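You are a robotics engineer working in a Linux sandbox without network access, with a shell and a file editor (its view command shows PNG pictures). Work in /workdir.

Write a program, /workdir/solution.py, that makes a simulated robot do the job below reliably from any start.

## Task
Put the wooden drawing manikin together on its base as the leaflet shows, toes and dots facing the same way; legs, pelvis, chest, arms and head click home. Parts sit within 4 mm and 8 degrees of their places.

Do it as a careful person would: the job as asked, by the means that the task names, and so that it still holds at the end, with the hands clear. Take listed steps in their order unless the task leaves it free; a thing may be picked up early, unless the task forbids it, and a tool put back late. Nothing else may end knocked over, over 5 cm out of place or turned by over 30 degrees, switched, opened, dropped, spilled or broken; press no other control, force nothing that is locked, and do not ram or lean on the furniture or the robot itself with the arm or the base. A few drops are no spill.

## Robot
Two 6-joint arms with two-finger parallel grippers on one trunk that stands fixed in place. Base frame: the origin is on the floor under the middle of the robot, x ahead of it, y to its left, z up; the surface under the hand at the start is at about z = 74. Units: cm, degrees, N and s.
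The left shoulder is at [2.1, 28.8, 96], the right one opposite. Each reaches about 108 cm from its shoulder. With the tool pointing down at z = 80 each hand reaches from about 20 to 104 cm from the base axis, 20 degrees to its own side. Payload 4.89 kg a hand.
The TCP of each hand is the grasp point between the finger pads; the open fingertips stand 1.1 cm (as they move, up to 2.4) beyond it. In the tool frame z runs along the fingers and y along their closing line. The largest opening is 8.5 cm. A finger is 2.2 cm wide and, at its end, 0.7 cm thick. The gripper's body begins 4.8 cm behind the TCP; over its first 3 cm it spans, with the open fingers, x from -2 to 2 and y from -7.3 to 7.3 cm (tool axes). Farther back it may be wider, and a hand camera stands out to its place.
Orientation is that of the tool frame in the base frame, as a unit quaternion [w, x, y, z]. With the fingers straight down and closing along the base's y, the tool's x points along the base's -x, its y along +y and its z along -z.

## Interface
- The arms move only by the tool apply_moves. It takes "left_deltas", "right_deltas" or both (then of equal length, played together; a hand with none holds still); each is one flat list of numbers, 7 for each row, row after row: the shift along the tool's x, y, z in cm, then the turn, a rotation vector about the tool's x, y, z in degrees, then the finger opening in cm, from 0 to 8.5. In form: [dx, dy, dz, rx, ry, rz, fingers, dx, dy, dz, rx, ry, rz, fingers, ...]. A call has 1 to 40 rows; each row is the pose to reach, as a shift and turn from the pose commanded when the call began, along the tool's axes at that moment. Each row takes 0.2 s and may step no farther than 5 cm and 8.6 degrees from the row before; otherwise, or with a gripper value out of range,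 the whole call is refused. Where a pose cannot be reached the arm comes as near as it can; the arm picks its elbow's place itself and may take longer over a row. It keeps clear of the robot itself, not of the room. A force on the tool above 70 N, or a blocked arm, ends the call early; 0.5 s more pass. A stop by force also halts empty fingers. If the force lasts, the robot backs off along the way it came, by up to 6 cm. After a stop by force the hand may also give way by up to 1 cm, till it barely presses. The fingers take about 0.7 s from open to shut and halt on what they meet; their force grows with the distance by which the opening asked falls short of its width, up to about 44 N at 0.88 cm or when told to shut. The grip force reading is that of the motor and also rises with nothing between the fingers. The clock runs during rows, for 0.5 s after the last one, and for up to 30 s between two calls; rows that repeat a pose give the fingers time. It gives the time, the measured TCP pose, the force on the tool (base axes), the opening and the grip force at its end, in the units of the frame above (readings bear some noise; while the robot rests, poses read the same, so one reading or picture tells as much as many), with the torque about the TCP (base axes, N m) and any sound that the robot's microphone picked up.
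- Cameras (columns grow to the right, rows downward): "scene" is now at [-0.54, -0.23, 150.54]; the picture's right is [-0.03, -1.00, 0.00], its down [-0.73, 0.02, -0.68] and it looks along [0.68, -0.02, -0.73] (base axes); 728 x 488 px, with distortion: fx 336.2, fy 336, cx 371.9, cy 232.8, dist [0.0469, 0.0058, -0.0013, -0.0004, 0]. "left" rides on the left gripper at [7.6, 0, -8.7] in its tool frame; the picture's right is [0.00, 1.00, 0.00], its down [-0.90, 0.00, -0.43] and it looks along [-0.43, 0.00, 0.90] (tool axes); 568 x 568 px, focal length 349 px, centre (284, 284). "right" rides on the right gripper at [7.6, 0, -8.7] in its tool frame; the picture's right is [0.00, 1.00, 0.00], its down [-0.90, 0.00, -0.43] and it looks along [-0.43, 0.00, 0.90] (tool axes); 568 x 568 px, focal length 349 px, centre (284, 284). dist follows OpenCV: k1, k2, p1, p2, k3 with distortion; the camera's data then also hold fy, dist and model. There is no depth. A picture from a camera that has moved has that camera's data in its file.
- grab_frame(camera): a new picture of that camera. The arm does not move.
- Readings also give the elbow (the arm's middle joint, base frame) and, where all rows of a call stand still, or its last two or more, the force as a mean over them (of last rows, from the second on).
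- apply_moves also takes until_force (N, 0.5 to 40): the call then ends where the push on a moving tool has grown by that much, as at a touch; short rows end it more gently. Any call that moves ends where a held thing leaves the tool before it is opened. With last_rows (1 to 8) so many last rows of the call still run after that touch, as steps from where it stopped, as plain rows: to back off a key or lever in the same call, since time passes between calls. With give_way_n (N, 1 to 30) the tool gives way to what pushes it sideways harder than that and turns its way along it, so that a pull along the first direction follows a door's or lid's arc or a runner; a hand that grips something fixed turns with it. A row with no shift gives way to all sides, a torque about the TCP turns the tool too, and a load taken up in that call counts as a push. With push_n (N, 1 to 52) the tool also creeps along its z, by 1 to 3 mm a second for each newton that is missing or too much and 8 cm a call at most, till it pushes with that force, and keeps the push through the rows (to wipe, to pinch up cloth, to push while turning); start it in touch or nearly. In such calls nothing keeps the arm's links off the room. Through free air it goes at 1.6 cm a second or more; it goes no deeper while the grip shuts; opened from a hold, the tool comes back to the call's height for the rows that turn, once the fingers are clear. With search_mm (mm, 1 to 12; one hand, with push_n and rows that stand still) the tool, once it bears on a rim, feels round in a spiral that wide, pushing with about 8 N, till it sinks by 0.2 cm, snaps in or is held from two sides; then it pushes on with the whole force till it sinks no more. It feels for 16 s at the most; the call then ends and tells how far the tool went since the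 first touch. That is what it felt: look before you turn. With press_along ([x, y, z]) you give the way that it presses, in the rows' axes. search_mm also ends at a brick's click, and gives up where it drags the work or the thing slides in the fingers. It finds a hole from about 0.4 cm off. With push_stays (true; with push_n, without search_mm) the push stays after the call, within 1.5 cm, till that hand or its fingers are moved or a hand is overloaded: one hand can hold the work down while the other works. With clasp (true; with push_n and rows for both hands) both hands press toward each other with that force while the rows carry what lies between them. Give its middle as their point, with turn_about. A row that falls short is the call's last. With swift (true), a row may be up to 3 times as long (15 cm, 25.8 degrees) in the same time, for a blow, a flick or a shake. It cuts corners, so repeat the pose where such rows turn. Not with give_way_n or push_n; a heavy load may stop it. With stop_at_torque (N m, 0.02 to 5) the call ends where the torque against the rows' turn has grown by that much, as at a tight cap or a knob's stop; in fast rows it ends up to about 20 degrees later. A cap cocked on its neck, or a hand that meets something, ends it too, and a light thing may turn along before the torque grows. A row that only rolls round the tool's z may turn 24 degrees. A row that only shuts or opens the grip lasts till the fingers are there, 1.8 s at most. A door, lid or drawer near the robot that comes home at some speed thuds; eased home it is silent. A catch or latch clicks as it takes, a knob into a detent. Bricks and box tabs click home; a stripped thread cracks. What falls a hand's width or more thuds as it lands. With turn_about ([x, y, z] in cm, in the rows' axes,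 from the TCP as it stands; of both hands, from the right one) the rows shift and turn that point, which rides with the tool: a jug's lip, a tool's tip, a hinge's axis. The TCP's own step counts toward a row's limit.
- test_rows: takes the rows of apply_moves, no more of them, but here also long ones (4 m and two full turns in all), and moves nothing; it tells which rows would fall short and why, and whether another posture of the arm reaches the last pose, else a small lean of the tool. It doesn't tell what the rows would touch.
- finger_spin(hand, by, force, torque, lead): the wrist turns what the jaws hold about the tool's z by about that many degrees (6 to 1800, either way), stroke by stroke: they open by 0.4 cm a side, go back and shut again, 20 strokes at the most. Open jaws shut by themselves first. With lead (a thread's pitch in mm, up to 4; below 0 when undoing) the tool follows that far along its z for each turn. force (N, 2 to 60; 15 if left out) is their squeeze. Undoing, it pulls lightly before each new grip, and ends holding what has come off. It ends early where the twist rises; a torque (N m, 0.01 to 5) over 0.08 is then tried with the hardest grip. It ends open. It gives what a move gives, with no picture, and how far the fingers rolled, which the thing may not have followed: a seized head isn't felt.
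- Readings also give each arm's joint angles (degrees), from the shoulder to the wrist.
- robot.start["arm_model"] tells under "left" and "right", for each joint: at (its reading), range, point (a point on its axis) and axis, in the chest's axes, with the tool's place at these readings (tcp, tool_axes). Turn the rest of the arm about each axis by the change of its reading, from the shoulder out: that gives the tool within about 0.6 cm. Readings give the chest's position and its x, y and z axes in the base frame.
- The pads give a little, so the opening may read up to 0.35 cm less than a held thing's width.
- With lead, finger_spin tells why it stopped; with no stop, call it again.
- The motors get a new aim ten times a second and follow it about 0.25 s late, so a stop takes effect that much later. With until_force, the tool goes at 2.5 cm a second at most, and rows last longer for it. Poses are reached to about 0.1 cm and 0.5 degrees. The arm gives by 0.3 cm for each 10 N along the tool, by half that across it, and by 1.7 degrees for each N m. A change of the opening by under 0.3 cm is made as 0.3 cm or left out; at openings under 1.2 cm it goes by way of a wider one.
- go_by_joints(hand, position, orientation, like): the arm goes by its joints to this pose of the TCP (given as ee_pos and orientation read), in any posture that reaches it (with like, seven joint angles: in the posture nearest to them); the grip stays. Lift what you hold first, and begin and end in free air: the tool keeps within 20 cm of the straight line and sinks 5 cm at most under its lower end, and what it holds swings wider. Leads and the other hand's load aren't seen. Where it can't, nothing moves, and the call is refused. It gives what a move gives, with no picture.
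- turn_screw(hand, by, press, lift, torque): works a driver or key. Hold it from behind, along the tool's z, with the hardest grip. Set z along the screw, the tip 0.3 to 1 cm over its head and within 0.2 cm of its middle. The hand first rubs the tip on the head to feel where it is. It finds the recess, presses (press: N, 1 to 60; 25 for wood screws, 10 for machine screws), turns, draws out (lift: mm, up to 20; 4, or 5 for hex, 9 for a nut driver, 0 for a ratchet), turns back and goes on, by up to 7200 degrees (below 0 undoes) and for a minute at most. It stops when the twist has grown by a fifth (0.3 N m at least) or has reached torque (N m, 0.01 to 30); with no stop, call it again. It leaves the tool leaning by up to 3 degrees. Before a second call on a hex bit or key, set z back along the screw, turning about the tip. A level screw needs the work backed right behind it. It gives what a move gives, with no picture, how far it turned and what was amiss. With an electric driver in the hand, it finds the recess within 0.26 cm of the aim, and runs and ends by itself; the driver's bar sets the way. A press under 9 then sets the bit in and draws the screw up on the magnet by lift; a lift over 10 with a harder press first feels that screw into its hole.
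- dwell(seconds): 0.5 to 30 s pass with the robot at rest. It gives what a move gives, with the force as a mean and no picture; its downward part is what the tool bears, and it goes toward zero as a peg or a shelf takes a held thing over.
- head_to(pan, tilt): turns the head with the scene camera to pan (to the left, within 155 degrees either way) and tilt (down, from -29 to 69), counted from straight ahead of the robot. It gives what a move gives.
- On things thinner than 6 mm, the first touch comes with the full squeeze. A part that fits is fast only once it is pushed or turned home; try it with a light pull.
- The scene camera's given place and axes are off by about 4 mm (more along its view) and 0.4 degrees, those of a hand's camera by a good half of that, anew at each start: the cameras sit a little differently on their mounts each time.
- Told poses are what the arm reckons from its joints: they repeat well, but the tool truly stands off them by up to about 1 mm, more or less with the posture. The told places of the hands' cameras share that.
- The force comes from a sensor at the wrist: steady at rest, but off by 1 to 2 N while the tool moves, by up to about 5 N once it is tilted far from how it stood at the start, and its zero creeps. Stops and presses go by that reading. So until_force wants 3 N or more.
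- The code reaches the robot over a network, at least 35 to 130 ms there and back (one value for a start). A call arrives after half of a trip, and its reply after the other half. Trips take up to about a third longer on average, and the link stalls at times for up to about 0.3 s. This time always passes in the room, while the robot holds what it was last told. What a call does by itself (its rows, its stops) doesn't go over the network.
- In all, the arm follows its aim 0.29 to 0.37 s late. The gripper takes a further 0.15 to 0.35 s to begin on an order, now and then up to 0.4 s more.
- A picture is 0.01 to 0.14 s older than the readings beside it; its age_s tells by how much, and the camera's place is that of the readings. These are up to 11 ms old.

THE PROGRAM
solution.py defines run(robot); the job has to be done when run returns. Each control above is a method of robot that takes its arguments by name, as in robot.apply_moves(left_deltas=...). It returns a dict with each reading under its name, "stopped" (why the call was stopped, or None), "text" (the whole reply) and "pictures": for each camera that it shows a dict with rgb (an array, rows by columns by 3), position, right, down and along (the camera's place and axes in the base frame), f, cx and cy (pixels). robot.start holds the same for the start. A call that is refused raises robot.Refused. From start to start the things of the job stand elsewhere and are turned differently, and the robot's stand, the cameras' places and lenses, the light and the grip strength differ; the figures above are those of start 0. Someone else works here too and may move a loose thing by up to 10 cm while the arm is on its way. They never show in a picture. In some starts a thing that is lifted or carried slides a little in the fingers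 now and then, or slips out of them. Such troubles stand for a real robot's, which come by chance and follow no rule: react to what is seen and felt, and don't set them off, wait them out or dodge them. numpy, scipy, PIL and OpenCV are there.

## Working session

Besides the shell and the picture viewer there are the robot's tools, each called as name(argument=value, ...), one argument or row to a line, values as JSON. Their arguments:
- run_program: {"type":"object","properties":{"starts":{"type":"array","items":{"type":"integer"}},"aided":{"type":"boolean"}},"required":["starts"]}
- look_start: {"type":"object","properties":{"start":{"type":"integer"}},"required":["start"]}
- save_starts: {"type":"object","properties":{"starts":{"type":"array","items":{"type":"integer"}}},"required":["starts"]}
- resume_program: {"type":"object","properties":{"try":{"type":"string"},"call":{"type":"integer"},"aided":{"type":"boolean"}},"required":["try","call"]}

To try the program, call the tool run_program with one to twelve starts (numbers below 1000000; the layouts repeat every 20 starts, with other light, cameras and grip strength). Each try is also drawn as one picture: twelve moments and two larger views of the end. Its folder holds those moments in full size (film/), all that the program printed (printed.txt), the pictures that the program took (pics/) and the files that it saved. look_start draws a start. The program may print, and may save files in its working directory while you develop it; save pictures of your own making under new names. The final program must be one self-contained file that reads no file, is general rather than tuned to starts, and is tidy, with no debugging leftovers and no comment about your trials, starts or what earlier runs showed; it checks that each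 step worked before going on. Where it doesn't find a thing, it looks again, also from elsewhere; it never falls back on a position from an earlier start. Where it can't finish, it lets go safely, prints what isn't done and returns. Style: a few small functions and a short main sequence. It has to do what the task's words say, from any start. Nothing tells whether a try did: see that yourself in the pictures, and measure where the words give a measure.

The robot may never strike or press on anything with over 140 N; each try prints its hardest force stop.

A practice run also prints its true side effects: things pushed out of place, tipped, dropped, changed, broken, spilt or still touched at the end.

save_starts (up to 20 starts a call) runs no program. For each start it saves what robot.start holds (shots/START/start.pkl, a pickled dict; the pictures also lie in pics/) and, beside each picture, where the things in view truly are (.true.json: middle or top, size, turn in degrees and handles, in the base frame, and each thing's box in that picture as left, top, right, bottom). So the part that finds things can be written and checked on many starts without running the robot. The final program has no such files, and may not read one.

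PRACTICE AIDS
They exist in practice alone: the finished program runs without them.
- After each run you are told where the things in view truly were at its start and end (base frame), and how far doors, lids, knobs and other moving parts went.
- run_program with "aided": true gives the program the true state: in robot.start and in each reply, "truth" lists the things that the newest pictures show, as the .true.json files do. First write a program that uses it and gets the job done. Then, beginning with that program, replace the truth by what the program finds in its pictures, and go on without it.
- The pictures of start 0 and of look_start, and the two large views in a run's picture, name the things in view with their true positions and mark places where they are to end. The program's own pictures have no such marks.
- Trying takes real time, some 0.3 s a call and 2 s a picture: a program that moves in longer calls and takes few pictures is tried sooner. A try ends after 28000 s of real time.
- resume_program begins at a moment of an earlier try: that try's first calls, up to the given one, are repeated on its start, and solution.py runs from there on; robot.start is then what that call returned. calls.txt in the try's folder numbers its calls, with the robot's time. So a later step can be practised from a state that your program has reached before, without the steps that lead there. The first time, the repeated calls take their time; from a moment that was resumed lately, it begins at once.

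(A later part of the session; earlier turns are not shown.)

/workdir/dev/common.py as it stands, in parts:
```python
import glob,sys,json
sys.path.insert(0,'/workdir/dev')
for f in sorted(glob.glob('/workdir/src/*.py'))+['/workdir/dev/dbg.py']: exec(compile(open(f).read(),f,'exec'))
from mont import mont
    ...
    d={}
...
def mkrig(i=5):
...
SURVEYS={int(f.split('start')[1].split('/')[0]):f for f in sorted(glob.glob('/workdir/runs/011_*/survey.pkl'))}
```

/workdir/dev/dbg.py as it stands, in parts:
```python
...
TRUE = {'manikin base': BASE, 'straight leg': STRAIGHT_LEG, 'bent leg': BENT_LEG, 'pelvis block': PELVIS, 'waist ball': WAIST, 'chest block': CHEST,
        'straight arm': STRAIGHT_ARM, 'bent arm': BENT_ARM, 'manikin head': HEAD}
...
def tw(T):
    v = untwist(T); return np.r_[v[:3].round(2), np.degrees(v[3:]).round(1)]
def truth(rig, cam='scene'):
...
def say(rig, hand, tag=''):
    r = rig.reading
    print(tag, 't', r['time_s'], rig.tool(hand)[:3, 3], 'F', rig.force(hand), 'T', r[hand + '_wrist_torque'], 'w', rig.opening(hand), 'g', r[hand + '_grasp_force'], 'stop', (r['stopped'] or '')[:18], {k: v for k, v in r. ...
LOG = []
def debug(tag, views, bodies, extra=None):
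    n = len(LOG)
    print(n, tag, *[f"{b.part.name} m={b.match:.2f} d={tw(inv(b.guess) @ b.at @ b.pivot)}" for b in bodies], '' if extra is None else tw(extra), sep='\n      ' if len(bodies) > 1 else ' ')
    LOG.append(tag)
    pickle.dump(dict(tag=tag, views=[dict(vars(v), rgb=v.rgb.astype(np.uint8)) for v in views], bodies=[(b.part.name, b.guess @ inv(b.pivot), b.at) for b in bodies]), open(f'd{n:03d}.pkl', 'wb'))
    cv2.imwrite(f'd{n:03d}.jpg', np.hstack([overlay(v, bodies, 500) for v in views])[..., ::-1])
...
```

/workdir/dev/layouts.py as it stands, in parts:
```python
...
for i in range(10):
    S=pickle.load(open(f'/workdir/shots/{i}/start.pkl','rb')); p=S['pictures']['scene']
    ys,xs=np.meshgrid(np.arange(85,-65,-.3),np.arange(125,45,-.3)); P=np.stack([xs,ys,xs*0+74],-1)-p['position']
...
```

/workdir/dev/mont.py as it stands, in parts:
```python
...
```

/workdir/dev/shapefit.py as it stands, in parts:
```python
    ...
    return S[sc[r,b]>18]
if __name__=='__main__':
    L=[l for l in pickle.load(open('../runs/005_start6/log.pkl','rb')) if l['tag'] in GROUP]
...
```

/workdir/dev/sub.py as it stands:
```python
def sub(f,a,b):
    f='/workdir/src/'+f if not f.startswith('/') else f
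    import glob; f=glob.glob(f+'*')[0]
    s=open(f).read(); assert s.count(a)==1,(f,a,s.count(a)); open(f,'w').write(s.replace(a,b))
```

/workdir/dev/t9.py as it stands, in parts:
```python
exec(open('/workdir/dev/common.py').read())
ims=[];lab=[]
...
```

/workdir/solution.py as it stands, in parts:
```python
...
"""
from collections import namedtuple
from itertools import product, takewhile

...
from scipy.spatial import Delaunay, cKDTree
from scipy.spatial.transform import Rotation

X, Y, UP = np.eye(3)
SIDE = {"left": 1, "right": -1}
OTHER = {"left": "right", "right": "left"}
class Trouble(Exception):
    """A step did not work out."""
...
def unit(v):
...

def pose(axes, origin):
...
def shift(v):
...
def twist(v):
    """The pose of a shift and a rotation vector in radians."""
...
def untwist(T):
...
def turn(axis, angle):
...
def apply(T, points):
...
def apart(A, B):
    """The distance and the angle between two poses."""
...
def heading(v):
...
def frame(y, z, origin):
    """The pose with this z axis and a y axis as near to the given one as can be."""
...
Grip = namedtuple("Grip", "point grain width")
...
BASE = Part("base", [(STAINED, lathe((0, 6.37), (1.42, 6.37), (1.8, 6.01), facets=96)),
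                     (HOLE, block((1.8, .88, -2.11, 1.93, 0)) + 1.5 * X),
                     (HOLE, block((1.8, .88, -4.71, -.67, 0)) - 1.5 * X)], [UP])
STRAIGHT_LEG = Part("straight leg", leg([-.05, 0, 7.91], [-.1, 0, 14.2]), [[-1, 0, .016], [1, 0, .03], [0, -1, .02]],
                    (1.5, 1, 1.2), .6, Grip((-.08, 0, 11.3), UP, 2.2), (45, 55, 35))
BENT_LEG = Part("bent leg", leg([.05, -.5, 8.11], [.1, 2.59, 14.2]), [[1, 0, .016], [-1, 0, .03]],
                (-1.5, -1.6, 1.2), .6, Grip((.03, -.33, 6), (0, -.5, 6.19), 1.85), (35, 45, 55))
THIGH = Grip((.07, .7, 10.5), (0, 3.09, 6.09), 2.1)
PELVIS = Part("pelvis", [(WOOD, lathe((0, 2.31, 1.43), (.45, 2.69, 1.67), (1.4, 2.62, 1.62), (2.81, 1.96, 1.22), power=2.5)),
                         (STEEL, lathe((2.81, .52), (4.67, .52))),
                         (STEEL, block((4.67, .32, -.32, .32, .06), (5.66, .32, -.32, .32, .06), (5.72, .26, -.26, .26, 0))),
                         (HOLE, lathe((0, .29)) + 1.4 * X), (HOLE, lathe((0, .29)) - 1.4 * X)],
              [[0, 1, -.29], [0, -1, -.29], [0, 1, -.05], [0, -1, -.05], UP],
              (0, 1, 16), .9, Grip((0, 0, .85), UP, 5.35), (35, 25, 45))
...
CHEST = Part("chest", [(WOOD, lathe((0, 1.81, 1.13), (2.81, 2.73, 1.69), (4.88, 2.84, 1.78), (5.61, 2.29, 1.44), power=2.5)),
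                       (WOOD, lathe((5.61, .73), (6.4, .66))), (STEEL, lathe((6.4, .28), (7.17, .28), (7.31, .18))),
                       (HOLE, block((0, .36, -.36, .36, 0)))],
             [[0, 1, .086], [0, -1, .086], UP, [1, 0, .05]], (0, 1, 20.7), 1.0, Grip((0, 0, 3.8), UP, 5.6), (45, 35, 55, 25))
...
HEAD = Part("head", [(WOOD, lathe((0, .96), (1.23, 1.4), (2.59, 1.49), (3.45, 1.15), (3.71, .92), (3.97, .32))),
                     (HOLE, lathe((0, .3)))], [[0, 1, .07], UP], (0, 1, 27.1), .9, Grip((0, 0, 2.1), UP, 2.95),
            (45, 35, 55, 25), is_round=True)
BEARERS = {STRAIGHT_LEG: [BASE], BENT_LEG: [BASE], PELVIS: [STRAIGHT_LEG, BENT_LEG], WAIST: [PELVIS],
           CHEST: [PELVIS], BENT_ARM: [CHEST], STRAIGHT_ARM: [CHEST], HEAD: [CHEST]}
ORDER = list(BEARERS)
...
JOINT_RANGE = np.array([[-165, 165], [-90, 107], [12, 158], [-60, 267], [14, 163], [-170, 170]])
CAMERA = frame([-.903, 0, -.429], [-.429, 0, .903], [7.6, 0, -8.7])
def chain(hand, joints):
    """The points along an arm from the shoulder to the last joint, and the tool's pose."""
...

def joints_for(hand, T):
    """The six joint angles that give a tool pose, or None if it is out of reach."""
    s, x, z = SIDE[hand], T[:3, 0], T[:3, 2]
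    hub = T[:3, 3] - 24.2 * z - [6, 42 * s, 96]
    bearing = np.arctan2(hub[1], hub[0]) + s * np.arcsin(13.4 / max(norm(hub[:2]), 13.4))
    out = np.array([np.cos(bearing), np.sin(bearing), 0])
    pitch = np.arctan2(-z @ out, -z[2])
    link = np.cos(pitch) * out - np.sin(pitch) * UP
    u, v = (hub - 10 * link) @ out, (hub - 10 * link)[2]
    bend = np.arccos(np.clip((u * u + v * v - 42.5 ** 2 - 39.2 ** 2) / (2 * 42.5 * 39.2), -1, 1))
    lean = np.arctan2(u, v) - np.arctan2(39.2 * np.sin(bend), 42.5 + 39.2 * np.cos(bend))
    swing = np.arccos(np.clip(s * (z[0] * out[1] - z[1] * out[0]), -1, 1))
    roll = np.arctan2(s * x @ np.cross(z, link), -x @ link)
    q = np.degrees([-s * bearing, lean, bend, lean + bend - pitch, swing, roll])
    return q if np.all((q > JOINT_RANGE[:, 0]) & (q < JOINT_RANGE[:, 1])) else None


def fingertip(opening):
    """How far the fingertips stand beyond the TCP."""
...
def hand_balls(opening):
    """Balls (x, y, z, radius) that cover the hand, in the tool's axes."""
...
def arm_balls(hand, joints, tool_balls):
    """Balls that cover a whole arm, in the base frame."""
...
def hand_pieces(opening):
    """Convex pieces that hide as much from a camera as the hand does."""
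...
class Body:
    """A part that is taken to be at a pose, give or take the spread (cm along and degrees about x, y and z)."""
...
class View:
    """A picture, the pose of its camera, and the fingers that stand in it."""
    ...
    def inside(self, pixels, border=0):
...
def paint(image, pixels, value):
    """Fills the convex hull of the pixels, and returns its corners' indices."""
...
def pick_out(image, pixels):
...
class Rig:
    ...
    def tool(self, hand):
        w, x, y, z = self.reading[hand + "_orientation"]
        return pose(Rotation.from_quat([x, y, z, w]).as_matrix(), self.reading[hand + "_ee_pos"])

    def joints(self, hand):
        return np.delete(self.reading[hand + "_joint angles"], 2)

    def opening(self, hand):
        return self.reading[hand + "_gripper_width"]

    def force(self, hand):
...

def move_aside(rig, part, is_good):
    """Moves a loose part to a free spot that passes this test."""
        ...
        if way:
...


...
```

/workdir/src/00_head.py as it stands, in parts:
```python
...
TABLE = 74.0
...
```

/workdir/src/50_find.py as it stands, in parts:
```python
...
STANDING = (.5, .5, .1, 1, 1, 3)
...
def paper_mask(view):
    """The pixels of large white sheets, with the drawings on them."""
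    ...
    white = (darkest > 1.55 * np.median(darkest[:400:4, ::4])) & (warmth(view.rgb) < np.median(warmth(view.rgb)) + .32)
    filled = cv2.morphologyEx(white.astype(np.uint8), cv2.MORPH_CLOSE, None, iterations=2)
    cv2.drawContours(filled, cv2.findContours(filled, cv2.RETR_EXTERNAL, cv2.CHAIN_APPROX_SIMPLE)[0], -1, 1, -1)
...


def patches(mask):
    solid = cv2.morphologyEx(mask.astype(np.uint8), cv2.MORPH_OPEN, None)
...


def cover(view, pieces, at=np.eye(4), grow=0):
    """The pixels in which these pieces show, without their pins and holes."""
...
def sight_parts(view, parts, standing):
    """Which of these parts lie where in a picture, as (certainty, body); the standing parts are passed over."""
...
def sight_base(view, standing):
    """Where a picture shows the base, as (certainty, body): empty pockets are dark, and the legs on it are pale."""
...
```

View /workdir/pics/m2.png

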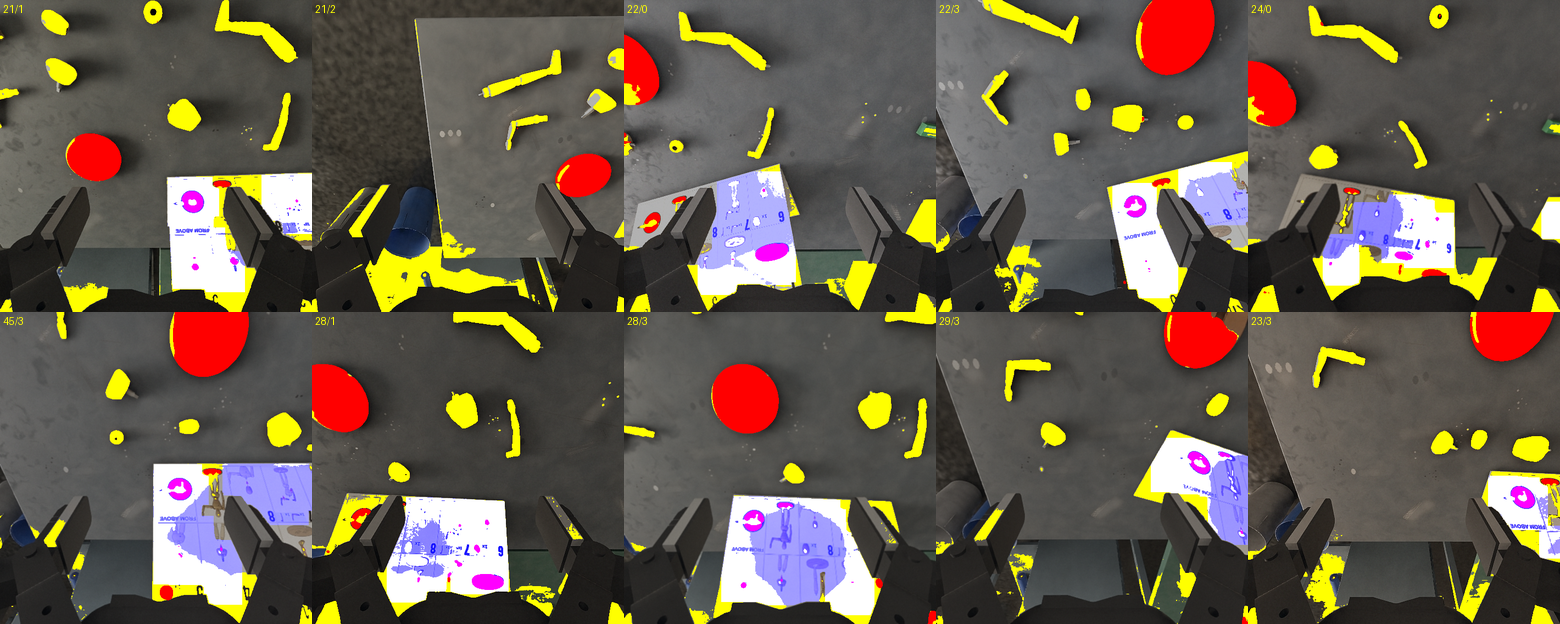

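```bash
cd /workdir; cat > src/40_rig.py <<'E'


# ---------------------------------------------------------------- moving and looking

DETOURS = [(0, 0, 0), (0, 0, 8), (0, 0, 18), (0, 0, 30), (-14, 0, 8), (0, 16, 8), (0, -16, 8), (-24, 0, 22)]
ALL_ROUND = np.array([0, 30, -30, 60, -60, 90, -90, 120, -120, 150, -150, 180])


class Rig:
    """The robot, and what it knows of the things round it."""

    def __init__(self, robot):
        self.robot, self.reading, self.heard = robot, robot.start, ""
        self.asked = dict.fromkeys(SIDE, 8.5)
        self.commanded = {hand: (self.tool(hand), 1) for hand in SIDE}
        self.mount_error = dict.fromkeys(SIDE, np.eye(4))
        self.loose, self.built, self.held = {}, {}, {}
        self.leaflets, self.work_area = np.zeros((0, 3)), None

    def tool(self, hand):
        w, x, y, z = self.reading[hand + "_orientation"]
        return pose(Rotation.from_quat([x, y, z, w]).as_matrix(), self.reading[hand + "_ee_pos"])

    def joints(self, hand):
        return np.delete(self.reading[hand + "_joint angles"], 2)

    def opening(self, hand):
        return self.reading[hand + "_gripper_width"]

    def play(self, hand, poses, **options):
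        """Takes the tool through poses that lie a row apart; False if it was stopped.

        Rows count from the commanded pose. The readings scatter round it, so it is kept as their running mean.
        """
        for first in range(0, len(poses), 22):
            some, (commanded, count) = poses[first:first + 22], self.commanded[hand]
            steps = [untwist(inv(commanded) @ T) for T in some + some[-1:] * 2]
            rows = [np.r_[v[:3], np.degrees(v[3:]), self.asked[hand]] for v in steps]
            try:
                self.reading = self.robot.apply_moves(**{hand + "_deltas": np.ravel(rows).tolist()}, **options)
            except self.robot.Refused as refusal:
                raise Trouble(f"a move was refused: {refusal}")
            self.heard += str(self.reading.get("heard", ""))
            on_course = not self.reading["stopped"] and np.all(apart(some[-1], self.tool(hand)) < [.3, 1.5])
            count = min(count + 1, 12) if on_course else 1
            self.commanded[hand] = some[-1] @ twist(untwist(inv(some[-1]) @ self.tool(hand)) / count), count
            if hand in self.held and self.opening(hand) < .7:
                raise Trouble(f"the {self.held.pop(hand)[0].name} is no longer in the fingers")
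            if self.reading["stopped"]:
                return False
        return True

    def glide(self, hand, goal, step=1.5, **options):
        """Takes the tool along a straight line; False if it was stopped."""
        start = self.commanded[hand][0]
        count = int(np.max(apart(start, goal) / [step, 3])) + 1
        way = untwist(inv(start) @ goal)
        return self.play(hand, [start @ twist(way * (k + 1) / count) for k in range(count)], **options)

    def nudge(self, hand, by, **options):
        return self.glide(hand, shift(by) @ self.commanded[hand][0], **options)

    def set_fingers(self, hand, opening):
        self.asked[hand] = float(np.clip(opening, 0, 8.5))
        self.play(hand, [self.commanded[hand][0]] * 2)

    def look(self, hand):
        picture = self.robot.grab_frame(camera=hand)["pictures"][hand]
        fingers = [apply(self.tool(h), piece) for h in SIDE for piece in hand_pieces(self.opening(h))]
        ahead = [piece for piece in fingers if np.min((piece - picture["position"]) @ picture["along"]) > 1]
        return View(picture, self.mount_error[hand], ahead)

    def load(self, hand):
        """Balls that cover a hand and what it holds."""
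        balls = hand_balls(self.opening(hand))
        if hand in self.held:
            part, in_hand = self.held[hand]
            balls = np.vstack([balls, np.insert(apply(in_hand, part.skin[::9]), 3, .3, 1)])
        return balls

    def room(self, hand, ignore=None, other_joints=None):
        """A function that tells how much room an arm has at given joint angles, with given balls for its hand."""
        things = {**self.loose, **self.built}
        tree = cKDTree(np.vstack([self.leaflets, [0, 0, 0]]
                                 + [apply(at, part.skin) for part, at in things.items() if part is not ignore]))
        other = np.zeros((1, 4)) if other_joints is None else arm_balls(OTHER[hand], other_joints, self.load(OTHER[hand]))

        def gap(joints, tool_balls):
            if joints is None:
                return -np.inf
            balls = arm_balls(hand, joints, tool_balls)
            return np.min([tree.query(balls[:, :3], distance_upper_bound=11)[0], balls[:, 2] - TABLE + .3,
                           np.min(cdist(balls[:, :3], other[:, :3]) - 1.4 * other[:, 3], 1)] - balls[:, 3])
        return gap

    def route(self, hand, goal):
        """Tool poses along a clear way to the goal, the closer together the less room there is, or None."""
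        start, gap, balls = self.tool(hand), self.room(hand, None, self.joints(OTHER[hand])), self.load(hand)
        end_gaps = np.array([gap(self.joints(hand), balls), gap(joints_for(hand, goal), balls)])

        def stretch(a, b):
            poses, share = [], 0
            while share < 1:
                T, room = chain(hand, a + share * (b - a))[1], gap(a + share * (b - a), balls)
                if room < min(2, *(end_gaps - .3 + .2 * norm((T - [start, goal])[:, :3, 3], axis=1))):
                    return None
                poses.append(T)
                length = 100 * np.max(apart(T, chain(hand, a + (share + .01) * (b - a))[1]) / [1, 1.8])
                share += min(np.clip(room, .5, 3.8) / (length + .01), 10 / (np.abs(b - a).max() + .01))
            return poses

        detours = product(DETOURS + [-9 * start[:3, 2]], DETOURS + [-9 * goal[:3, 2]]) if end_gaps[1] > 0 else []
        for first, second in sorted(detours, key=lambda pair: norm(pair, axis=1).sum()):
            stops = [joints_for(hand, shift(by) @ T) for by, T in ((first, start), (second, goal)) if any(by)]
            if all(q is not None for q in stops):
                stops = [self.joints(hand), *stops, joints_for(hand, goal)]
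                stretches = list(takewhile(bool, map(stretch, stops, stops[1:])))
                if len(stretches) == len(stops) - 1:
                    return sum(stretches, [])[1:] + [goal]
        return None

    def travel(self, hand, goal):
        """Takes the tool through free air to the goal."""
        poses = self.route(hand, goal)
        if poses is None:
            raise Trouble(f"the {hand} hand has no clear way")
        if not self.play(hand, poses) or np.any(apart(self.tool(hand), goal) > [1, 3]):
            raise Trouble(f"the {hand} hand did not arrive: {self.reading['stopped']}")

    def park(self, hand):
        rest = frame(Y, -UP, [50, 48 * SIDE[hand], TABLE + 30])
        if np.any(apart(self.tool(hand), rest) > [2, 5]):
            self.travel(hand, rest)

    def view_of(self, hand, target, distances, bearings, dips):
        """Looks at the target with an empty hand's camera, from the first of these places that it can get to."""
        gap = self.room(hand, None, self.joints(OTHER[hand]))
        for distance, bearing, dip in product(distances, bearings, dips):
            look = turn(UP, bearing) @ turn(Y, dip)
            goal = shift(target) @ look @ shift(-distance * X) @ turn(Y, -13) @ frame(UP, X, 0) @ inv(CAMERA)
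            if gap(joints_for(hand, goal), hand_balls(8.5)) > 2 and self.route(hand, goal):
                self.travel(hand, goal)
                if self.asked[hand] < 8.5:
                    self.set_fingers(hand, 8.5)
                return self.look(hand)
        raise Trouble(f"the {hand} camera can't get a view")
E
cat > src/60_plan.py <<'E'


# ---------------------------------------------------------------- choosing grips and spots

HOVER = 1.2
FACING = -108
Way = namedtuple("Way", "hand hold spin")


def holds(at, grip, floor):
    """Tool poses, in a part's axes, that grip it where it lies with the fingertips just clear of the floor."""
    point, grain = apply(at, grip.point), at[:3, :3] @ unit(grip.grain)
    line = heading(at[:3, 0]) if abs(grain[2]) > .7 else heading(grain) + 90
    height = point[2] - floor - .2
    for lean, spin in product(sorted(range(-70, 71, 5), key=abs), (90, -90)):
        axes = turn(UP, line + spin) @ turn(Y, lean) @ frame(Y, -UP, 0)
        sin, cos = abs(axes[2, 0]), abs(axes[2, 2])
        from_side = min(1.1, height / (2 * sin + 1e-6))
        from_tip = min(1.5, (height - from_side * sin) / cos)
        on_pad = [np.sign(axes[2, 0]) * (from_side - 1.1), 0, fingertip(grip.width) - from_tip]
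        yield inv(at) @ shift(point) @ axes @ inv(shift(on_pad))


def part_holds(part, at):
    floor = max(TABLE, apply(at, part.skin)[:, 2].min())
    spins = range(0, 180, 30) if part.is_round and abs(at[2, 2]) > .7 else [0]
    found = [turn(UP, spin) @ hold for spin in spins for hold in holds(at @ turn(UP, spin), part.grip, floor)]
    return sorted(found, key=lambda hold: (at @ hold)[2, 2])


def base_holds():
    """Tool poses, in the base's axes, with one finger in a pocket and the other, a little lower, on the rim."""
    for roll, grip in product((8, 13), POCKET_GRIPS):
        side = np.sign(grip.point[0])
        wall = shift([2.38 * side, 0, 1.25])
        for hold in holds(np.eye(4), grip, 1.08):
            yield wall @ turn(Y, roll * side) @ inv(wall) @ hold


def home_of(rig, part):
    """Where a part belongs, reckoned from the parts that bear it."""
    bearers = BEARERS[part]
    origin = np.mean([apply(rig.built[p] @ inv(p.place), part.place[:3, 3]) for p in bearers], 0)
    return pose(rig.built[BASE][:3, :3], origin)


def can_work(hand, gap, tool, opening, way_out):
    """Whether the hand fits at a pose, and can leave it by this shift."""
    stops = [joints_for(hand, T, 5) for T in (tool, shift(way_out) @ tool)]
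    return all(q is not None for q in stops) and all(gap(q, hand_balls(opening)) > .25 for q in stops)


def ways_home(rig, part, at):
    """The ways in which a part that rests as in this pose can be put on the figure, best first."""
    rooms, width, options = {hand: rig.room(hand, part) for hand in SIDE}, part.grip.width, []
    home, spins = home_of(rig, part), [turn(UP, spin) for spin in range(0, 360, 60 if part.is_round else 360)]
    for hold, spin, hand in product(part_holds(part, at), spins, SIDE):
        tool = home @ spin @ hold
        misses = np.abs(np.subtract(part.slopes, np.degrees(np.arctan2(-tool[2, 2], norm(tool[:2, 2])))))
        camera_sees_joint = tool[2, 0] < -.3 or abs(tool[2, 0]) < .3 and tool[:3, 0] @ home[:3, 0] < 0
        if (misses.min() < 5 and camera_sees_joint and SIDE[hand] * tool[1, 2] < .5
                and can_work(hand, rooms[hand], tool, width, (part.entry + HOVER) * UP)
                and can_work(hand, rooms[hand], tool, width + .8, -6 * tool[:3, 2])):
            cost = misses.argmin() + misses.min() / 50 + (at @ hold)[2, 2] + SIDE[hand] * tool[1, 2] / 2
            options.append((cost, Way(hand, hold, spin)))
    return [way for _, way in sorted(options, key=lambda option: option[0])]


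def reachable(rooms, ways, at, width):
    """Those ways whose grip can be taken where the part lies."""
    return (way for way in ways if can_work(way.hand, rooms[way.hand], at @ way.hold, width + 2, 5 * UP))


def free_spots(rig, part, at, keep_clear=()):
    """Poses on the table to which a part could be moved, the roomiest and nearest first."""
    things = [(p, T) for p, T in {**rig.loose, **rig.built}.items() if p is not part] + list(keep_clear)
    others = cKDTree(np.vstack([apply(T, p.skin[::5])[:, :2] for p, T in things]))
    foot = np.r_[apply(at, part.middle)[:2], apply(at, part.skin)[:, 2].min()]
    spots = []
    for x, y, spin in product(range(56, 90, 3), range(-42, 43, 3), range(-180, 180, 30)):
        new = shift([x, y, TABLE]) @ turn(UP, spin) @ shift(-foot) @ at
        skin = apply(new, part.skin[::13])[:, :2]
        room = others.query(skin)[0].min() if np.all(rig.work_area.find_simplex(skin) >= 0) else 0
        if room > 2:
            spots.append((norm([x, y] - foot[:2]) / 20 + abs(spin) / 180 - min(room, 6), new))
    return [new for _, new in sorted(spots, key=lambda spot: spot[0])]


def base_track(start, goal):
    """Poses along which the base is slid to its goal and then turned."""
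    way, angle = (goal - start)[:3, 3] * [1, 1, 0], heading((inv(start) @ goal)[:3, 0])
    return ([shift(way * share) @ start for share in np.linspace(0, 1, int(norm(way)) + 2)]
            + [shift(way) @ start @ turn(UP, a) for a in np.linspace(0, angle, int(abs(angle) / 5) + 2)])


def in_the_way(rig, goal):
    """The loose parts that the base would come near on its way to the goal."""
    track = cKDTree([T[:2, 3] for T in base_track(rig.built[BASE], goal)])
    return [part for part, at in rig.loose.items() if track.query(apply(at, part.skin[::3])[:, :2])[0].min() < 9]


def base_goal(rig):
    """A pose of the base at which both hands can work on the figure, with the fewest parts in the way."""
    def cost(goal):
        x, y = goal[:2, 3]
        near_edge = sum(rig.work_area.find_simplex([[x - 2, y], [x - 5, y]]) < 0)
        return 40 * near_edge + 10 * len(in_the_way(rig, goal)) + norm([x - 73, (y - 2) / 2])
    return min((shift([x, y, TABLE]) @ turn(UP, FACING + 90) for x in range(64, 80) for y in range(-10, 13)), key=cost)


def meetings(rig, part, giver, taker):
    """Poses in the air over the table at which a part can pass from one hand to the other."""
    gap = rig.room(giver.hand, part)
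    for z, y, x, yaw in product((7, 13, 20), (18, -18, 26, -26, 0), (76, 70), (65, 50, 115)):
        at = shift([x, y * SIDE[taker.hand], TABLE + z]) @ turn(UP, yaw * SIDE[giver.hand])
        if can_work(giver.hand, gap, at @ giver.hold, 8.5, 8 * at[:3, 0]):
            beside = rig.room(taker.hand, part, joints_for(giver.hand, at @ giver.hold))
            if can_work(taker.hand, beside, at @ taker.hold, 8.5, -9 * at[:3, 0]):
                yield at
E
cat > src/70_steps.py <<'E'


# ---------------------------------------------------------------- looking over the table

SURVEY = [(68, 33, 88), (68, 8, 88), (86, 10, 72), (82, 36, 72)]


def most_certain(sightings, least):
    """The poses of the parts, from the best of the sightings that don't contradict each other."""
    found = {}
    for certainty, body in sorted(sightings, key=lambda sighting: -sighting[0]):
        middle = apply(body.at, body.part.middle)
        if certainty > least and all(norm(middle - apply(at, p.middle)) > 2.5 for p, at in found.items()):
            found.setdefault(body.part, body.at)
    return found


def map_leaflets(views):
    """Points that fill the room over and behind the white sheets in these views."""
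    cells = np.array(list(product(range(70, 135, 2), range(-70, 110, 2), [TABLE])))
    votes = 0
    for view in views:
        pixels = view.pixels(cells)
        seen = view.inside(pixels) & ~pick_out(cover(view, view.fingers, grow=5), pixels)
        votes = votes + seen * (pick_out(paper_mask(view), pixels) - .4)
    return np.vstack([cells[votes > .5] + [h / 4, 0, h] for h in range(0, 30, 2)])


def survey(rig, bearing=0):
    """Looks over the whole table for the base and for the parts that are not on it yet."""
    views = []
    for hand, (x, y, dip) in product(SIDE, SURVEY):
        rig.park(OTHER[hand])
        with suppress(Trouble):
            views.append(rig.view_of(hand, [x, y * SIDE[hand], TABLE], (42, 50), ALL_ROUND + bearing, (dip, dip - 15)))
    wanted = [part for part in ORDER if part not in rig.built]
    rig.loose = most_certain([s for view in views for s in sight_parts(view, wanted, rig.built)], .45)
    base = most_certain([s for view in views for s in sight_base(view, rig.built)], .55).get(BASE)
    if base is not None:
        moved = base @ inv(rig.built.get(BASE, base))
        rig.built = {BASE: base, **{part: moved @ at for part, at in rig.built.items()}}
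    debug("survey", views, [Body(p, at) for p, at in {**rig.loose, **rig.built}.items()])
    if rig.work_area is None:
        rig.leaflets = map_leaflets(views)
    things = {**rig.loose, **rig.built}
    missing = [part.name for part in [BASE] + ORDER if part not in things]
    if missing:
        raise Trouble("not seen: " + ", ".join(missing))
    if rig.work_area is None:
        rig.work_area = Delaunay(np.vstack([apply(at, part.skin[::9])[:, :2] for part, at in things.items()]))


def close_views(rig, target):
    """Two views of a spot on the table from close by."""
    for hand in sorted(SIDE, key=lambda h: -SIDE[h] * target[1]):
        rig.park(OTHER[hand])
        with suppress(Trouble):
            first = rig.view_of(hand, target, (25, 32, 42), ALL_ROUND, (82, 70, 58))
            aside = heading(first.camera[:3, 2]) - SIDE[hand] * np.array([60, -60, 90, -90, 120, -120, 30, -30])
            return [first, rig.view_of(hand, target, (25, 32, 42), aside, (62, 50))]
    raise Trouble("no camera can get close")


def examine(rig, part):
    """Makes sure from close by which way a loose part lies, and where."""
    if part not in rig.loose:
        raise Trouble(f"the {part.name} has not been seen")
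    views = close_views(rig, apply(rig.loose[part], part.middle))
    sightings = [s for view in views for s in sight_parts(view, [p for p in ORDER if p not in rig.built], rig.built)]
    bodies = [Body(part, body.at, (1, 1, .5, 5, 5, 15)) for _, body in sightings if body.part is part]
    for body in bodies:
        fit([body] + [Body(p, at, STANDING) for p, at in rig.built.items()], views)
    debug("examine", views, bodies)
    best = max(bodies, key=lambda body: body.match, default=None)
    if best is None or best.match < .6:
        raise Trouble(f"the {part.name} is not where it was")
    rig.loose.update({**most_certain(sightings, .8), part: best.at})


# ---------------------------------------------------------------- handling loose parts

def track_held(rig, hand, views):
    """Finds how the held part sits in the fingers and how the figure stands, and returns the part's pose."""
    part, in_hand = rig.held[hand]
    slides = [np.eye(4)] + [turn(Y, a) for a in (10, -10, 20, -20)] + [shift(v) for v in (X, -X, UP)]
    for slide in slides:
        held = Body(part, rig.tool(hand) @ slide @ in_hand)
        standing = [Body(p, at, STANDING) for p, at in rig.built.items()]
        fit([held] + standing, views)
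        debug("held", views, [held] + standing)
        if held.match > .45:
            rig.held[hand] = part, inv(rig.tool(hand)) @ held.at
            return held.at, standing
    raise Trouble(f"the {part.name} has shifted in the fingers")


def take(rig, hand, part, at):
    rig.set_fingers(hand, 0)
    if rig.opening(hand) < 1:
        raise Trouble(f"the fingers missed the {part.name}")
    rig.held[hand] = part, inv(rig.tool(hand)) @ at


def pick_up(rig, part, way, width):
    """Takes a loose part by the planned grip, after a last look from just above it."""
    hand = way.hand
    rig.park(OTHER[hand])
    rig.set_fingers(hand, width + 2)
    rig.travel(hand, shift(4 * UP) @ rig.loose[part] @ way.hold)
    body, view = Body(part, rig.loose[part], (1, 1, .05, 1, 1, 10)), rig.look(hand)
    fit([body] + [Body(p, at, STANDING) for p, at in rig.built.items()], [view])
    debug("before grip", [view], [body])
    if body.match < .55:
        raise Trouble(f"the {part.name} is not where it was")
    rig.loose[part] = body.at
    tool = body.at @ way.hold
    rig.glide(hand, shift(3.5 * UP) @ tool)
    if not rig.glide(hand, tool, step=.5, until_force=5):
        if rig.tool(hand)[2, 3] > tool[2, 3] + .4:
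            raise Trouble(f"the fingers met something beside the {part.name}")
        rig.nudge(hand, .3 * UP)
    take(rig, hand, part, body.at)
    say(rig, hand, "gripped")
    del rig.loose[part]
    rig.nudge(hand, 5 * UP, step=.7)
    track_held(rig, hand, [rig.look(hand)])


def put_down(rig, hand, at):
    part, in_hand = rig.held[hand]
    rig.travel(hand, shift(3 * UP) @ at @ inv(in_hand))
    rig.nudge(hand, -3.1 * UP, step=.3, until_force=3)
    rig.loose[rig.held.pop(hand)[0]] = rig.tool(hand) @ in_hand
    rig.set_fingers(hand, rig.opening(hand) + 2)
    rig.nudge(hand, 5 * UP)


def move_aside(rig, part, is_good=None, keep_clear=()):
    """Moves a loose part to a free spot, to one that passes the test if there is any."""
    at, width, rooms = rig.loose[part], part.grip.width, {hand: rig.room(hand, part) for hand in SIDE}
    ways = list(reachable(rooms, [Way(hand, hold, None) for hold in part_holds(part, at) for hand in SIDE], at, width))
    spots = free_spots(rig, part, at, keep_clear) if ways else []
    for new in itertools.chain(filter(is_good, spots) if is_good else [], spots):
        for way in reachable(rooms, ways, new, width):
            pick_up(rig, part, way, width)
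            return put_down(rig, way.hand, new)
    raise Trouble(f"the {part.name} can't be moved to a better spot")


def hand_over(rig, part, giver, taker, meeting):
    """Picks a leg up by its thigh, and takes its shin from the far side with the other hand."""
    pick_up(rig, part, giver, THIGH.width)
    rig.travel(giver.hand, meeting @ inv(rig.held[giver.hand][1]))
    at, _ = track_held(rig, giver.hand, [rig.look(giver.hand)])
    rig.set_fingers(taker.hand, part.grip.width + 2.5)
    rig.travel(taker.hand, at @ shift(-9 * X) @ taker.hold)
    at, _ = track_held(rig, giver.hand, [rig.look(taker.hand)])
    if not rig.glide(taker.hand, at @ taker.hold, step=.5, until_force=5):
        rig.nudge(taker.hand, -8 * at[:3, 0])
        raise Trouble("the hands touched")
    take(rig, taker.hand, part, at)
    say(rig, taker.hand, "took")
    del rig.held[giver.hand]
    rig.set_fingers(giver.hand, THIGH.width + 2.5)
    rig.nudge(giver.hand, 8 * at[:3, 0])
    rig.park(giver.hand)
    track_held(rig, taker.hand, [rig.look(taker.hand)])


def fetch(rig, part):
    """Gets a part into a hand by a grip with which it can be put on, and returns that way."""
    for _ in range(3):
        examine(rig, part)
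        at, rooms = rig.loose[part], {hand: rig.room(hand, part) for hand in SIDE}
        if part is BENT_LEG and at[2, 0] > 0:
            givers = [Way(hand, hold, None) for hold in holds(at, THIGH, TABLE) for hand in SIDE]
            takers = ways_home(rig, part, shift(TABLE * UP) @ part.rests[1])
            for giver, taker in product(reachable(rooms, givers, at, THIGH.width), takers):
                for meeting in meetings(rig, part, giver, taker) if giver.hand != taker.hand else []:
                    hand_over(rig, part, giver, taker, meeting)
                    return taker
            move_aside(rig, part)
        else:
            ways = ways_home(rig, part, at)
            for way in reachable(rooms, ways, at, part.grip.width):
                pick_up(rig, part, way, part.grip.width)
                return way
            move_aside(rig, part, lambda new: any(reachable(rooms, ways[:4], new, part.grip.width + 1)))
    raise Trouble(f"no grip was found for the {part.name}")


# ---------------------------------------------------------------- the base

def slide_base(rig, goal):
    """Slides and turns the base toward the goal, as far as one grip allows."""
    track, rooms = base_track(rig.built[BASE], goal), {hand: rig.room(hand, BASE) for hand in SIDE}

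    def stroke(way):
        return len(list(takewhile(lambda T: can_work(way.hand, rooms[way.hand], T @ way.hold, 5, 4 * UP), track)))

    way = max((Way(hand, hold, None) for hold in base_holds() for hand in SIDE), key=lambda w: stroke(w) * -w.hold[2, 2])
    hand, count = way.hand, stroke(way)
    if count < 2:
        raise Trouble("the base is out of reach")
    rig.park(OTHER[hand])
    rig.set_fingers(hand, 5)
    rig.travel(hand, shift(4 * UP) @ track[0] @ way.hold)
    at = check_base(rig, hand)
    rig.glide(hand, shift(2 * UP) @ at @ way.hold)
    if not rig.nudge(hand, -2 * UP, step=.3, until_force=4):
        rig.nudge(hand, .2 * UP)
    rig.set_fingers(hand, 3.5)
    say(rig, hand, "base gripped")
    if rig.opening(hand) > 3.7:
        rig.play(hand, [T @ way.hold for T in base_track(at, goal)[:count]], until_force=15)
    rig.built[BASE] = rig.tool(hand) @ inv(way.hold)
    rig.set_fingers(hand, 5)
    rig.nudge(hand, 4 * UP, step=.7)
    check_base(rig, hand)


def check_base(rig, hand):
    x, y = rig.built[BASE][:2, 3]
    base = Body(BASE, shift([x, y, TABLE]) @ turn(UP, heading(rig.built[BASE][:3, 0])), (1, 1, .2, .01, .01, 10))
    view = rig.look(hand)
    fit([base], [view])
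    debug("base", [view], [base])
    if base.match < .5:
        raise Trouble("the base is not where it was")
    rig.built[BASE] = base.at
    return base.at


def place_base(rig):
    """Brings the base to where both hands can work on the figure, after clearing its way."""
    goal = base_goal(rig)
    for part in in_the_way(rig, goal):
        examine(rig, part)
        move_aside(rig, part, keep_clear=[(BASE, T) for T in base_track(rig.built[BASE], goal)])
    for _ in range(5):
        if np.all(apart(rig.built[BASE], goal) < [1.5, 5]):
            return
        slide_base(rig, goal)
    raise Trouble("the base did not follow the hand")


def calibrate(rig):
    """Measures how the hands' cameras sit on their mounts, from views round the base."""
    for hand in SIDE:
        rig.park(OTHER[hand])
        views = [rig.view_of(hand, rig.built[BASE][:3, 3] + UP, (17, 21, 26), ALL_ROUND + bearing * SIDE[hand], (dip, dip + 12))
                 for bearing, dip in ((70, 70), (0, 85), (-55, 32), (-150, 45))]
        base = Body(BASE, rig.built[BASE], (.5, .5, .3, .01, .01, 5))
        error = fit([base], views, mount_spread=.25)
        debug("calibrate", views, [base], error)
        if base.match < .5:
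            raise Trouble("the base is not where it was")
        rig.mount_error[hand], rig.built[BASE] = rig.mount_error[hand] @ error, base.at


# ---------------------------------------------------------------- putting a part on

def line_up(rig, way):
    """Brings the held part just over its joint, by what both cameras show."""
    part = rig.held[way.hand][0]
    for _ in range(5):
        at, standing = track_held(rig, way.hand, [rig.look(hand) for hand in SIDE])
        if min(body.match for body in standing if body.part in BEARERS[part]) < .4:
            raise Trouble("the figure is not where it was")
        rig.built.update({body.part: body.at for body in standing if body.match > .4})
        goal = shift((part.entry + .3) * UP) @ home_of(rig, part) @ way.spin
        miss = apart(goal @ part.joint, at @ part.joint)
        print("   off", tw(inv(goal @ part.joint) @ at @ part.joint))
        tool = goal @ inv(rig.held[way.hand][1])
        if rig.room(way.hand)(joints_for(way.hand, shift(-part.entry * UP) @ tool), hand_balls(part.grip.width)) < 0:
            raise Trouble(f"the {part.name} sits badly in the fingers")
        if miss[0] > .3:
            rig.glide(way.hand, shift(.5 * UP) @ tool, step=.3)
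        rig.glide(way.hand, tool, step=.3)
        if np.all(miss < [.12, 1.5]):
            return
    raise Trouble(f"the {part.name} could not be lined up")


def put_on(rig, part):
    """Fetches a part, stands it over its place, presses it home and lets go."""
    way = fetch(rig, part)
    hand, home = way.hand, home_of(rig, part)
    hover = shift([1.5 * np.sign(part.place[0, 3]), 0, part.entry + HOVER])
    rig.travel(hand, home @ hover @ way.spin @ inv(rig.held[hand][1]))
    across = [heading(rig.tool(hand)[:3, 2]) + s * a for a in (90, 110, 70, 130, 50, 150) for s in (SIDE[hand], -SIDE[hand])]
    rig.view_of(OTHER[hand], (home @ part.joint)[:3, 3] + part.entry * UP, (22, 26, 32), across, (28, 38, 18, 48))
    line_up(rig, way)
    ladder(rig, hand, part)
    rig.built[rig.held.pop(hand)[0]] = home_of(rig, part)
    rig.set_fingers(hand, rig.opening(hand) + .9)
    rig.nudge(hand, -6 * rig.tool(hand)[:3, 2], step=.6)
    bodies = {p: Body(p, at, (.3, .3, .3, 3, 3, 5)) for p, at in rig.built.items()}
    views = [rig.look(h) for h in SIDE]
    fit(list(bodies.values()), views, (8, 5, 3, 2, 2))
    debug("left", views, list(bodies.values())[::-1])
    print("   sits", tw(inv(bodies[BASE].at @ part.place) @ bodies[part].at))
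    rig.park(OTHER[hand])
E
cat > dev/e5.py <<'E'
def checkpoint(rig, tag):
    name = lambda d: {p.name: v for p, v in d.items()}
    print('=====', tag, 'robot time', rig.reading['time_s'], 'cpu', round(time.process_time()))
    pickle.dump(dict(t=rig.reading['time_s'], loose=name(rig.loose), built=name(rig.built), mount_error=rig.mount_error, leaflets=rig.leaflets, asked=rig.asked,
                     work=None if rig.work_area is None else rig.work_area.points), open(f'ck_{tag.replace(" ", "_")}.pkl', 'wb'))
def restore(rig):
    if 'STATE' not in globals(): return False
    import base64
    s = pickle.loads(base64.b64decode(STATE)); P = {p.name: p for p in TRUE.values()}
    rig.loose = {P[n]: v for n, v in s['loose'].items()}; rig.built = {P[n]: v for n, v in s['built'].items()}
    rig.mount_error, rig.leaflets, rig.asked, rig.work_area = s['mount_error'], s['leaflets'], s['asked'], Delaunay(s['work'])
    return True
E
cat dev/e5.py >> dev/dbg.py
cat > dev/e5.py <<'E'
def run(robot):
    rig = Rig(robot)
    if not restore(rig):
        survey(rig); checkpoint(rig, 'survey'); place_base(rig); calibrate(rig)
    for part in ORDER:
        if part in rig.built: continue
        checkpoint(rig, part.name); put_on(rig, part)
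    for h in SIDE: rig.park(h)
E
cat > dev/resume.py <<'E'
# usage: resume.py RUN TAG  -> appends STATE to solution.py and prints the call number
import sys,glob,pickle,base64
d=glob.glob('/workdir/runs/'+sys.argv[1]+'*')[0]; b=open(f'{d}/ck_{sys.argv[2]}.pkl','rb').read(); t=pickle.loads(b)['t']
open('/workdir/solution.py','a').write('\nSTATE = %r\n'%base64.b64encode(b))
print(d,[l for l in open(d+'/calls.txt') if l.split()[1]==str(t)])
E
python3 - <<'E'
import sys; sys.path.insert(0,'/workdir/dev')
from sub import sub
sub('00','from collections import namedtuple\n','import itertools\nfrom collections import namedtuple\nfrom contextlib import suppress\n')
sub('00','from scipy.spatial.transform','from scipy.spatial.distance import cdist\nfrom scipy.spatial.transform')
sub('10','STRAIGHT_LEG = Part','POCKET_GRIPS = [Grip((4.37, 0, 1.8), Y, 4), Grip((-4.33, -2.3, 1.8), Y, 3.9)]\nSTRAIGHT_LEG = Part')
sub('20','def joints_for(hand, T):\n    """The six joint angles that give a tool pose, or None if it is out of reach."""','def joints_for(hand, T, spare=0):\n    """The six joint angles that give a tool pose, or None if it can\'t be reached with so many degrees to spare."""')
sub('20','(q > JOINT_RANGE[:, 0]) & (q < JOINT_RANGE[:, 1])','(q > JOINT_RANGE[:, 0] + spare * np.array([1, 1, 3, 1, .5, 1])) & (q < JOINT_RANGE[:, 1] - spare)')
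s=open('/workdir/src/50_find.py').read()
a=s.index('    filled = cv2'); b=s.index('def patches')
s=s[:a]+'''    sheets = np.zeros(white.shape, np.uint8)
    for patch in patches(white):
        if patch.sum() > 45 * (view.focal / (view.camera[2, 3] - TABLE)) ** 2:
            paint(sheets, np.argwhere(patch)[:, ::-1].copy(), 1)
    return sheets > 0


'''+s[b:]
open('/workdir/src/50_find.py','w').write(s)
s=open('/workdir/dev/dbg.py').read()
s=s.replace("rig.force(hand)","r[hand + '_contact_force']")
a=s.index('    print(n, tag'); b=s.index('    LOG.append')
s=s[:a]+'''    print(n, tag, *[f"{b.part.name} m={b.match:.2f} d={tw(inv(b.guess) @ b.at @ b.pivot)}" for b in bodies[:1]], *[f"{b.match:.2f}" for b in bodies[1:]], '' if extra is None else tw(extra))
'''+s[b:]
s=s.replace("v = untwist(T); return np.r_[v[:3].round(2), np.degrees(v[3:]).round(1)]","v = untwist(T); return '[%.2f %.2f %.2f | %.1f %.1f %.1f]' % (*v[:3], *np.degrees(v[3:]))")
open('/workdir/dev/dbg.py','w').write(s)
E
cat > dev/fake.py <<'E'
# dry run of the whole plan with a perfect kinematic robot and perfect vision
exec(open('/workdir/dev/common.py').read())
import traceback
class Fake:
    class Refused(Exception): pass
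    def __init__(s,i):
        s.start=pickle.load(open(f'/workdir/shots/{i}/start.pkl','rb')); s.r=dict(s.start); s.r['stopped']=None; s.T={h:mkrig(i).tool(h) for h in SIDE}; s.t=0; s.n=0; s.carry=[]
    def apply_moves(s,**k):
        h='left' if 'left_deltas' in k else 'right'; rows=np.reshape(k[h+'_deltas'],(-1,7)); prev=T0=s.T[h]; s.n+=1
        for r in rows:
            T=T0@twist(np.r_[r[:3],np.radians(r[3:6])]); assert np.all(apart(prev,T)<[5,8.6]),apart(prev,T); prev=T; s.t+=.2
            if h in s.rig.held: p,ih=s.rig.held[h]; s.carry.append((p.name,*apply(T@ih,p.middle)))
        q=joints_for(h,T,-1); assert q is not None,'unreachable'
        s.T[h]=T; x,y,z,w=Rotation.from_matrix(T[:3,:3]).as_quat(); s.t+=.7
        s.r.update({h+'_ee_pos':T[:3,3],h+'_orientation':[w,x,y,z],h+'_joint angles':np.insert(q,2,0),h+'_gripper_width':4 if r[6]==3.5 else r[6] or s.width,'time_s':s.t}); return dict(s.r)
def debug(*a): pass
def say(*a): pass
class V:
    def __init__(s,c): s.camera=c
Rig.look=lambda s,h: V(s.tool(h)@CAMERA)
def fit(bodies,*a,**k):
    for b in bodies: b.match=1
    return np.eye(4)
def examine(rig,part): rig.robot.width=part.grip.width; close_views(rig,apply(rig.loose[part],part.middle))
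def ladder(rig,hand,part): rig.nudge(hand,-(part.entry+.3)*UP)
def press_home(rig,way): line_up(rig,way); ladder(rig,way.hand,rig.held[way.hand][0])
OUT=[]
def wrap(n,f):
    g=globals()[n]
    def w(*a,**k): OUT.append(f(*a)); return g(*a,**k)
    globals()[n]=w
short=lambda p:''.join(w[0] for w in p.name.split()).upper()
wrap('move_aside',lambda r,p,*a:'mv'+short(p)); wrap('slide_base',lambda *a:'slide')
def obs(rig,way):
    c=rig.tool(OTHER[way.hand])@CAMERA; p=rig.held[way.hand][0]; d=(home_of(rig,p)@p.joint)[:3,3]+p.entry*UP-c[:3,3]; z=rig.tool(way.hand)[:3,2]
    return '%s:%s%.0f(%.0f/%.0f/%.0f)'%(short(p),way.hand[0],np.degrees(np.arcsin(-z[2])),norm(d),(heading(d)-heading(z)+180)%360-180,np.degrees(np.arcsin(-unit(d)[2])))
wrap('line_up',obs)
LEAF={0:(106.9,12.9,-87),1:(112,30,-90),2:(108.8,17.1,-71),3:(107,30,-95),4:(110,20,-97),5:(105.2,10.4,-89),6:(105.5,14.6,-78),7:(108,22,-90),8:(115.8,-1.9,-94),9:(103.4,24.3,-108)}
_print=print
def print(*a,**k): pass
def dry(i,jitter=None):
    R=Fake(i); rig=R.rig=Rig(R); rig.loose=load(i); OUT.clear(); t=time.time()
    if jitter is not None:
        rng=np.random.default_rng(jitter)
        for p,at in rig.loose.items():
            c=apply(at,p.middle)*[1,1,0]; rig.loose[p]=shift(c)@turn(UP,rng.uniform(-180,180) if p in (BASE,PELVIS,CHEST,HEAD) else rng.uniform(-20,20))@shift(-c)@at
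    rig.work_area=Delaunay(np.vstack([apply(at,p.skin[::9])[:,:2] for p,at in rig.loose.items()])); rig.built[BASE]=rig.loose.pop(BASE)
    x,y,a=LEAF[i]; cells=apply(shift([x,y,74])@turn(UP,a+90),list(product(range(-9,20,2),range(-20,21,2),[0]))); rig.leaflets=np.vstack([cells+[h/4,0,h] for h in range(0,30,2)])
    try:
        for h in SIDE: rig.park(h)
        place_base(rig); calibrate(rig)
        for p in ORDER: put_on(rig,p)
        for h in SIDE: rig.park(h)
    except Exception as e: OUT.append('!!! %r '%e+'<'.join(f.name for f in traceback.extract_tb(e.__traceback__)[::-1][:5]))
    C=np.array([c[1:] for c in R.carry] or [[0,0,0]])
    _print(i,jitter,rig.built[BASE][:2,3].round(),'cpu',round(time.time()-t),'t',round(R.t),'n',R.n,'minx %.0f (edge %.0f) maxz %.0f'%(C[:,0].min(),rig.work_area.points[:,0].min(),C[:,2].max()),*OUT,flush=True)
    return R
if __name__=='__main__':
    for a in sys.argv[1:]: dry(*map(int,a.split(':')))
E
python3 dev/fake.py 0 1 2 3 4 > /tmp/a.txt 2>&1 & python3 dev/fake.py 5 6 7 8 9; wait; cat /tmp/a.txt
```

```text
5 None [73.  2.] cpu 19 t 659 n 236 minx 54 (edge 57) maxz 113 slide SL:r46(22/-90/28) BL:r32(22/-90/18) mvP P:l34(22/110/28) WB:r50(22/-110/18) mvC C:l45(22/130/28) BA:r-4(22/-90/28) mvSA SA:r32(22/-90/28) H:l44(22/110/28)
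6 None [74.  6.] cpu 21 t 520 n 184 minx 61 (edge 60) maxz 109 slide SL:r46(22/-90/28) BL:r32(22/-90/18) mvP P:l24(22/90/28) WB:l50(22/110/18) C:l45(22/130/28) BA:r-4(22/-90/28) mvSA !!! Trouble('the right hand has no clear way') travel<pick_up<fetch<put_on<dry
7 None [73.  2.] cpu 16 t 608 n 219 minx 54 (edge 58) maxz 109 slide SL:r46(22/-90/28) BL:r32(22/-90/18) P:l34(22/110/28) WB:r50(22/-110/18) mvC C:l45(22/130/28) BA:r-4(22/-90/28) mvSA SA:r32(22/-90/28) mvH !!! Trouble('the left hand has no clear way') travel<pick_up<fetch<put_on<dry
8 None [73. -1.] cpu 22 t 607 n 218 minx 46 (edge 61) maxz 111 slide SL:r46(22/-90/28) BL:r32(22/-90/18) mvP P:l34(22/110/28) WB:l50(22/110/18) C:l25(22/110/18) BA:r-4(22/-90/28) mvSA SA:r37(22/-90/28) H:r44(22/-110/28)
9 None [73.  2.] cpu 17 t 517 n 184 minx 56 (edge 58) maxz 109 slide SL:r46(22/-90/28) BL:r32(22/-90/18) mvP P:l24(22/90/28) WB:l50(22/110/18) C:l45(22/130/28) BA:r-4(22/-90/28) mvSA !!! Trouble('the right hand has no clear way') travel<pick_up<fetch<put_on<dry
0 None [73.  2.] cpu 22 t 609 n 222 minx 54 (edge 57) maxz 113 slide SL:r46(22/-90/28) BL:r32(22/-90/18) mvP P:l34(22/110/28) WB:l50(22/110/18) C:l35(22/110/18) BA:r-4(22/-90/28) mvSA SA:r27(22/-90/28) H:r44(22/-110/28)
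1 None [78.  2.] cpu 13 t 658 n 233 minx 59 (edge 68) maxz 113 mvP slide SL:r46(22/-90/28) BL:r32(22/-90/18) mvP P:l34(22/110/28) WB:l50(22/110/18) C:l25(22/110/18) BA:r-4(22/-90/28) mvSA SA:r32(22/-90/28) H:l44(22/110/28)
2 None [73.  2.] cpu 17 t 611 n 220 minx 54 (edge 63) maxz 109 slide SL:r46(22/-90/28) BL:r32(22/-90/18) mvP P:l24(22/90/28) WB:r50(22/-110/18) C:l45(22/130/28) BA:r-4(22/-90/28) mvSA SA:r37(22/-90/28) mvH !!! Trouble('the left hand has no clear way') travel<pick_up<fetch<put_on<dry
3 None [73.  2.] cpu 13 t 375 n 131 minx 56 (edge 60) maxz 106 slide SL:r46(22/-90/28) BL:r32(22/-90/18) mvP P:l34(22/110/28) WB:l50(22/110/18) mvC !!! Trouble("the chest can't be moved to a better spot") move_aside<w<fetch<put_on<dry
4 None [73.  2.] cpu 18 t 599 n 218 minx 54 (edge 62) maxz 113 slide SL:r46(22/-90/28) BL:r32(22/-90/18) mvP P:l34(22/110/28) WB:l50(22/110/18) C:l45(22/130/28) BA:r-4(22/-90/28) mvSA SA:r37(22/-90/28) H:r44(22/-110/28)
```

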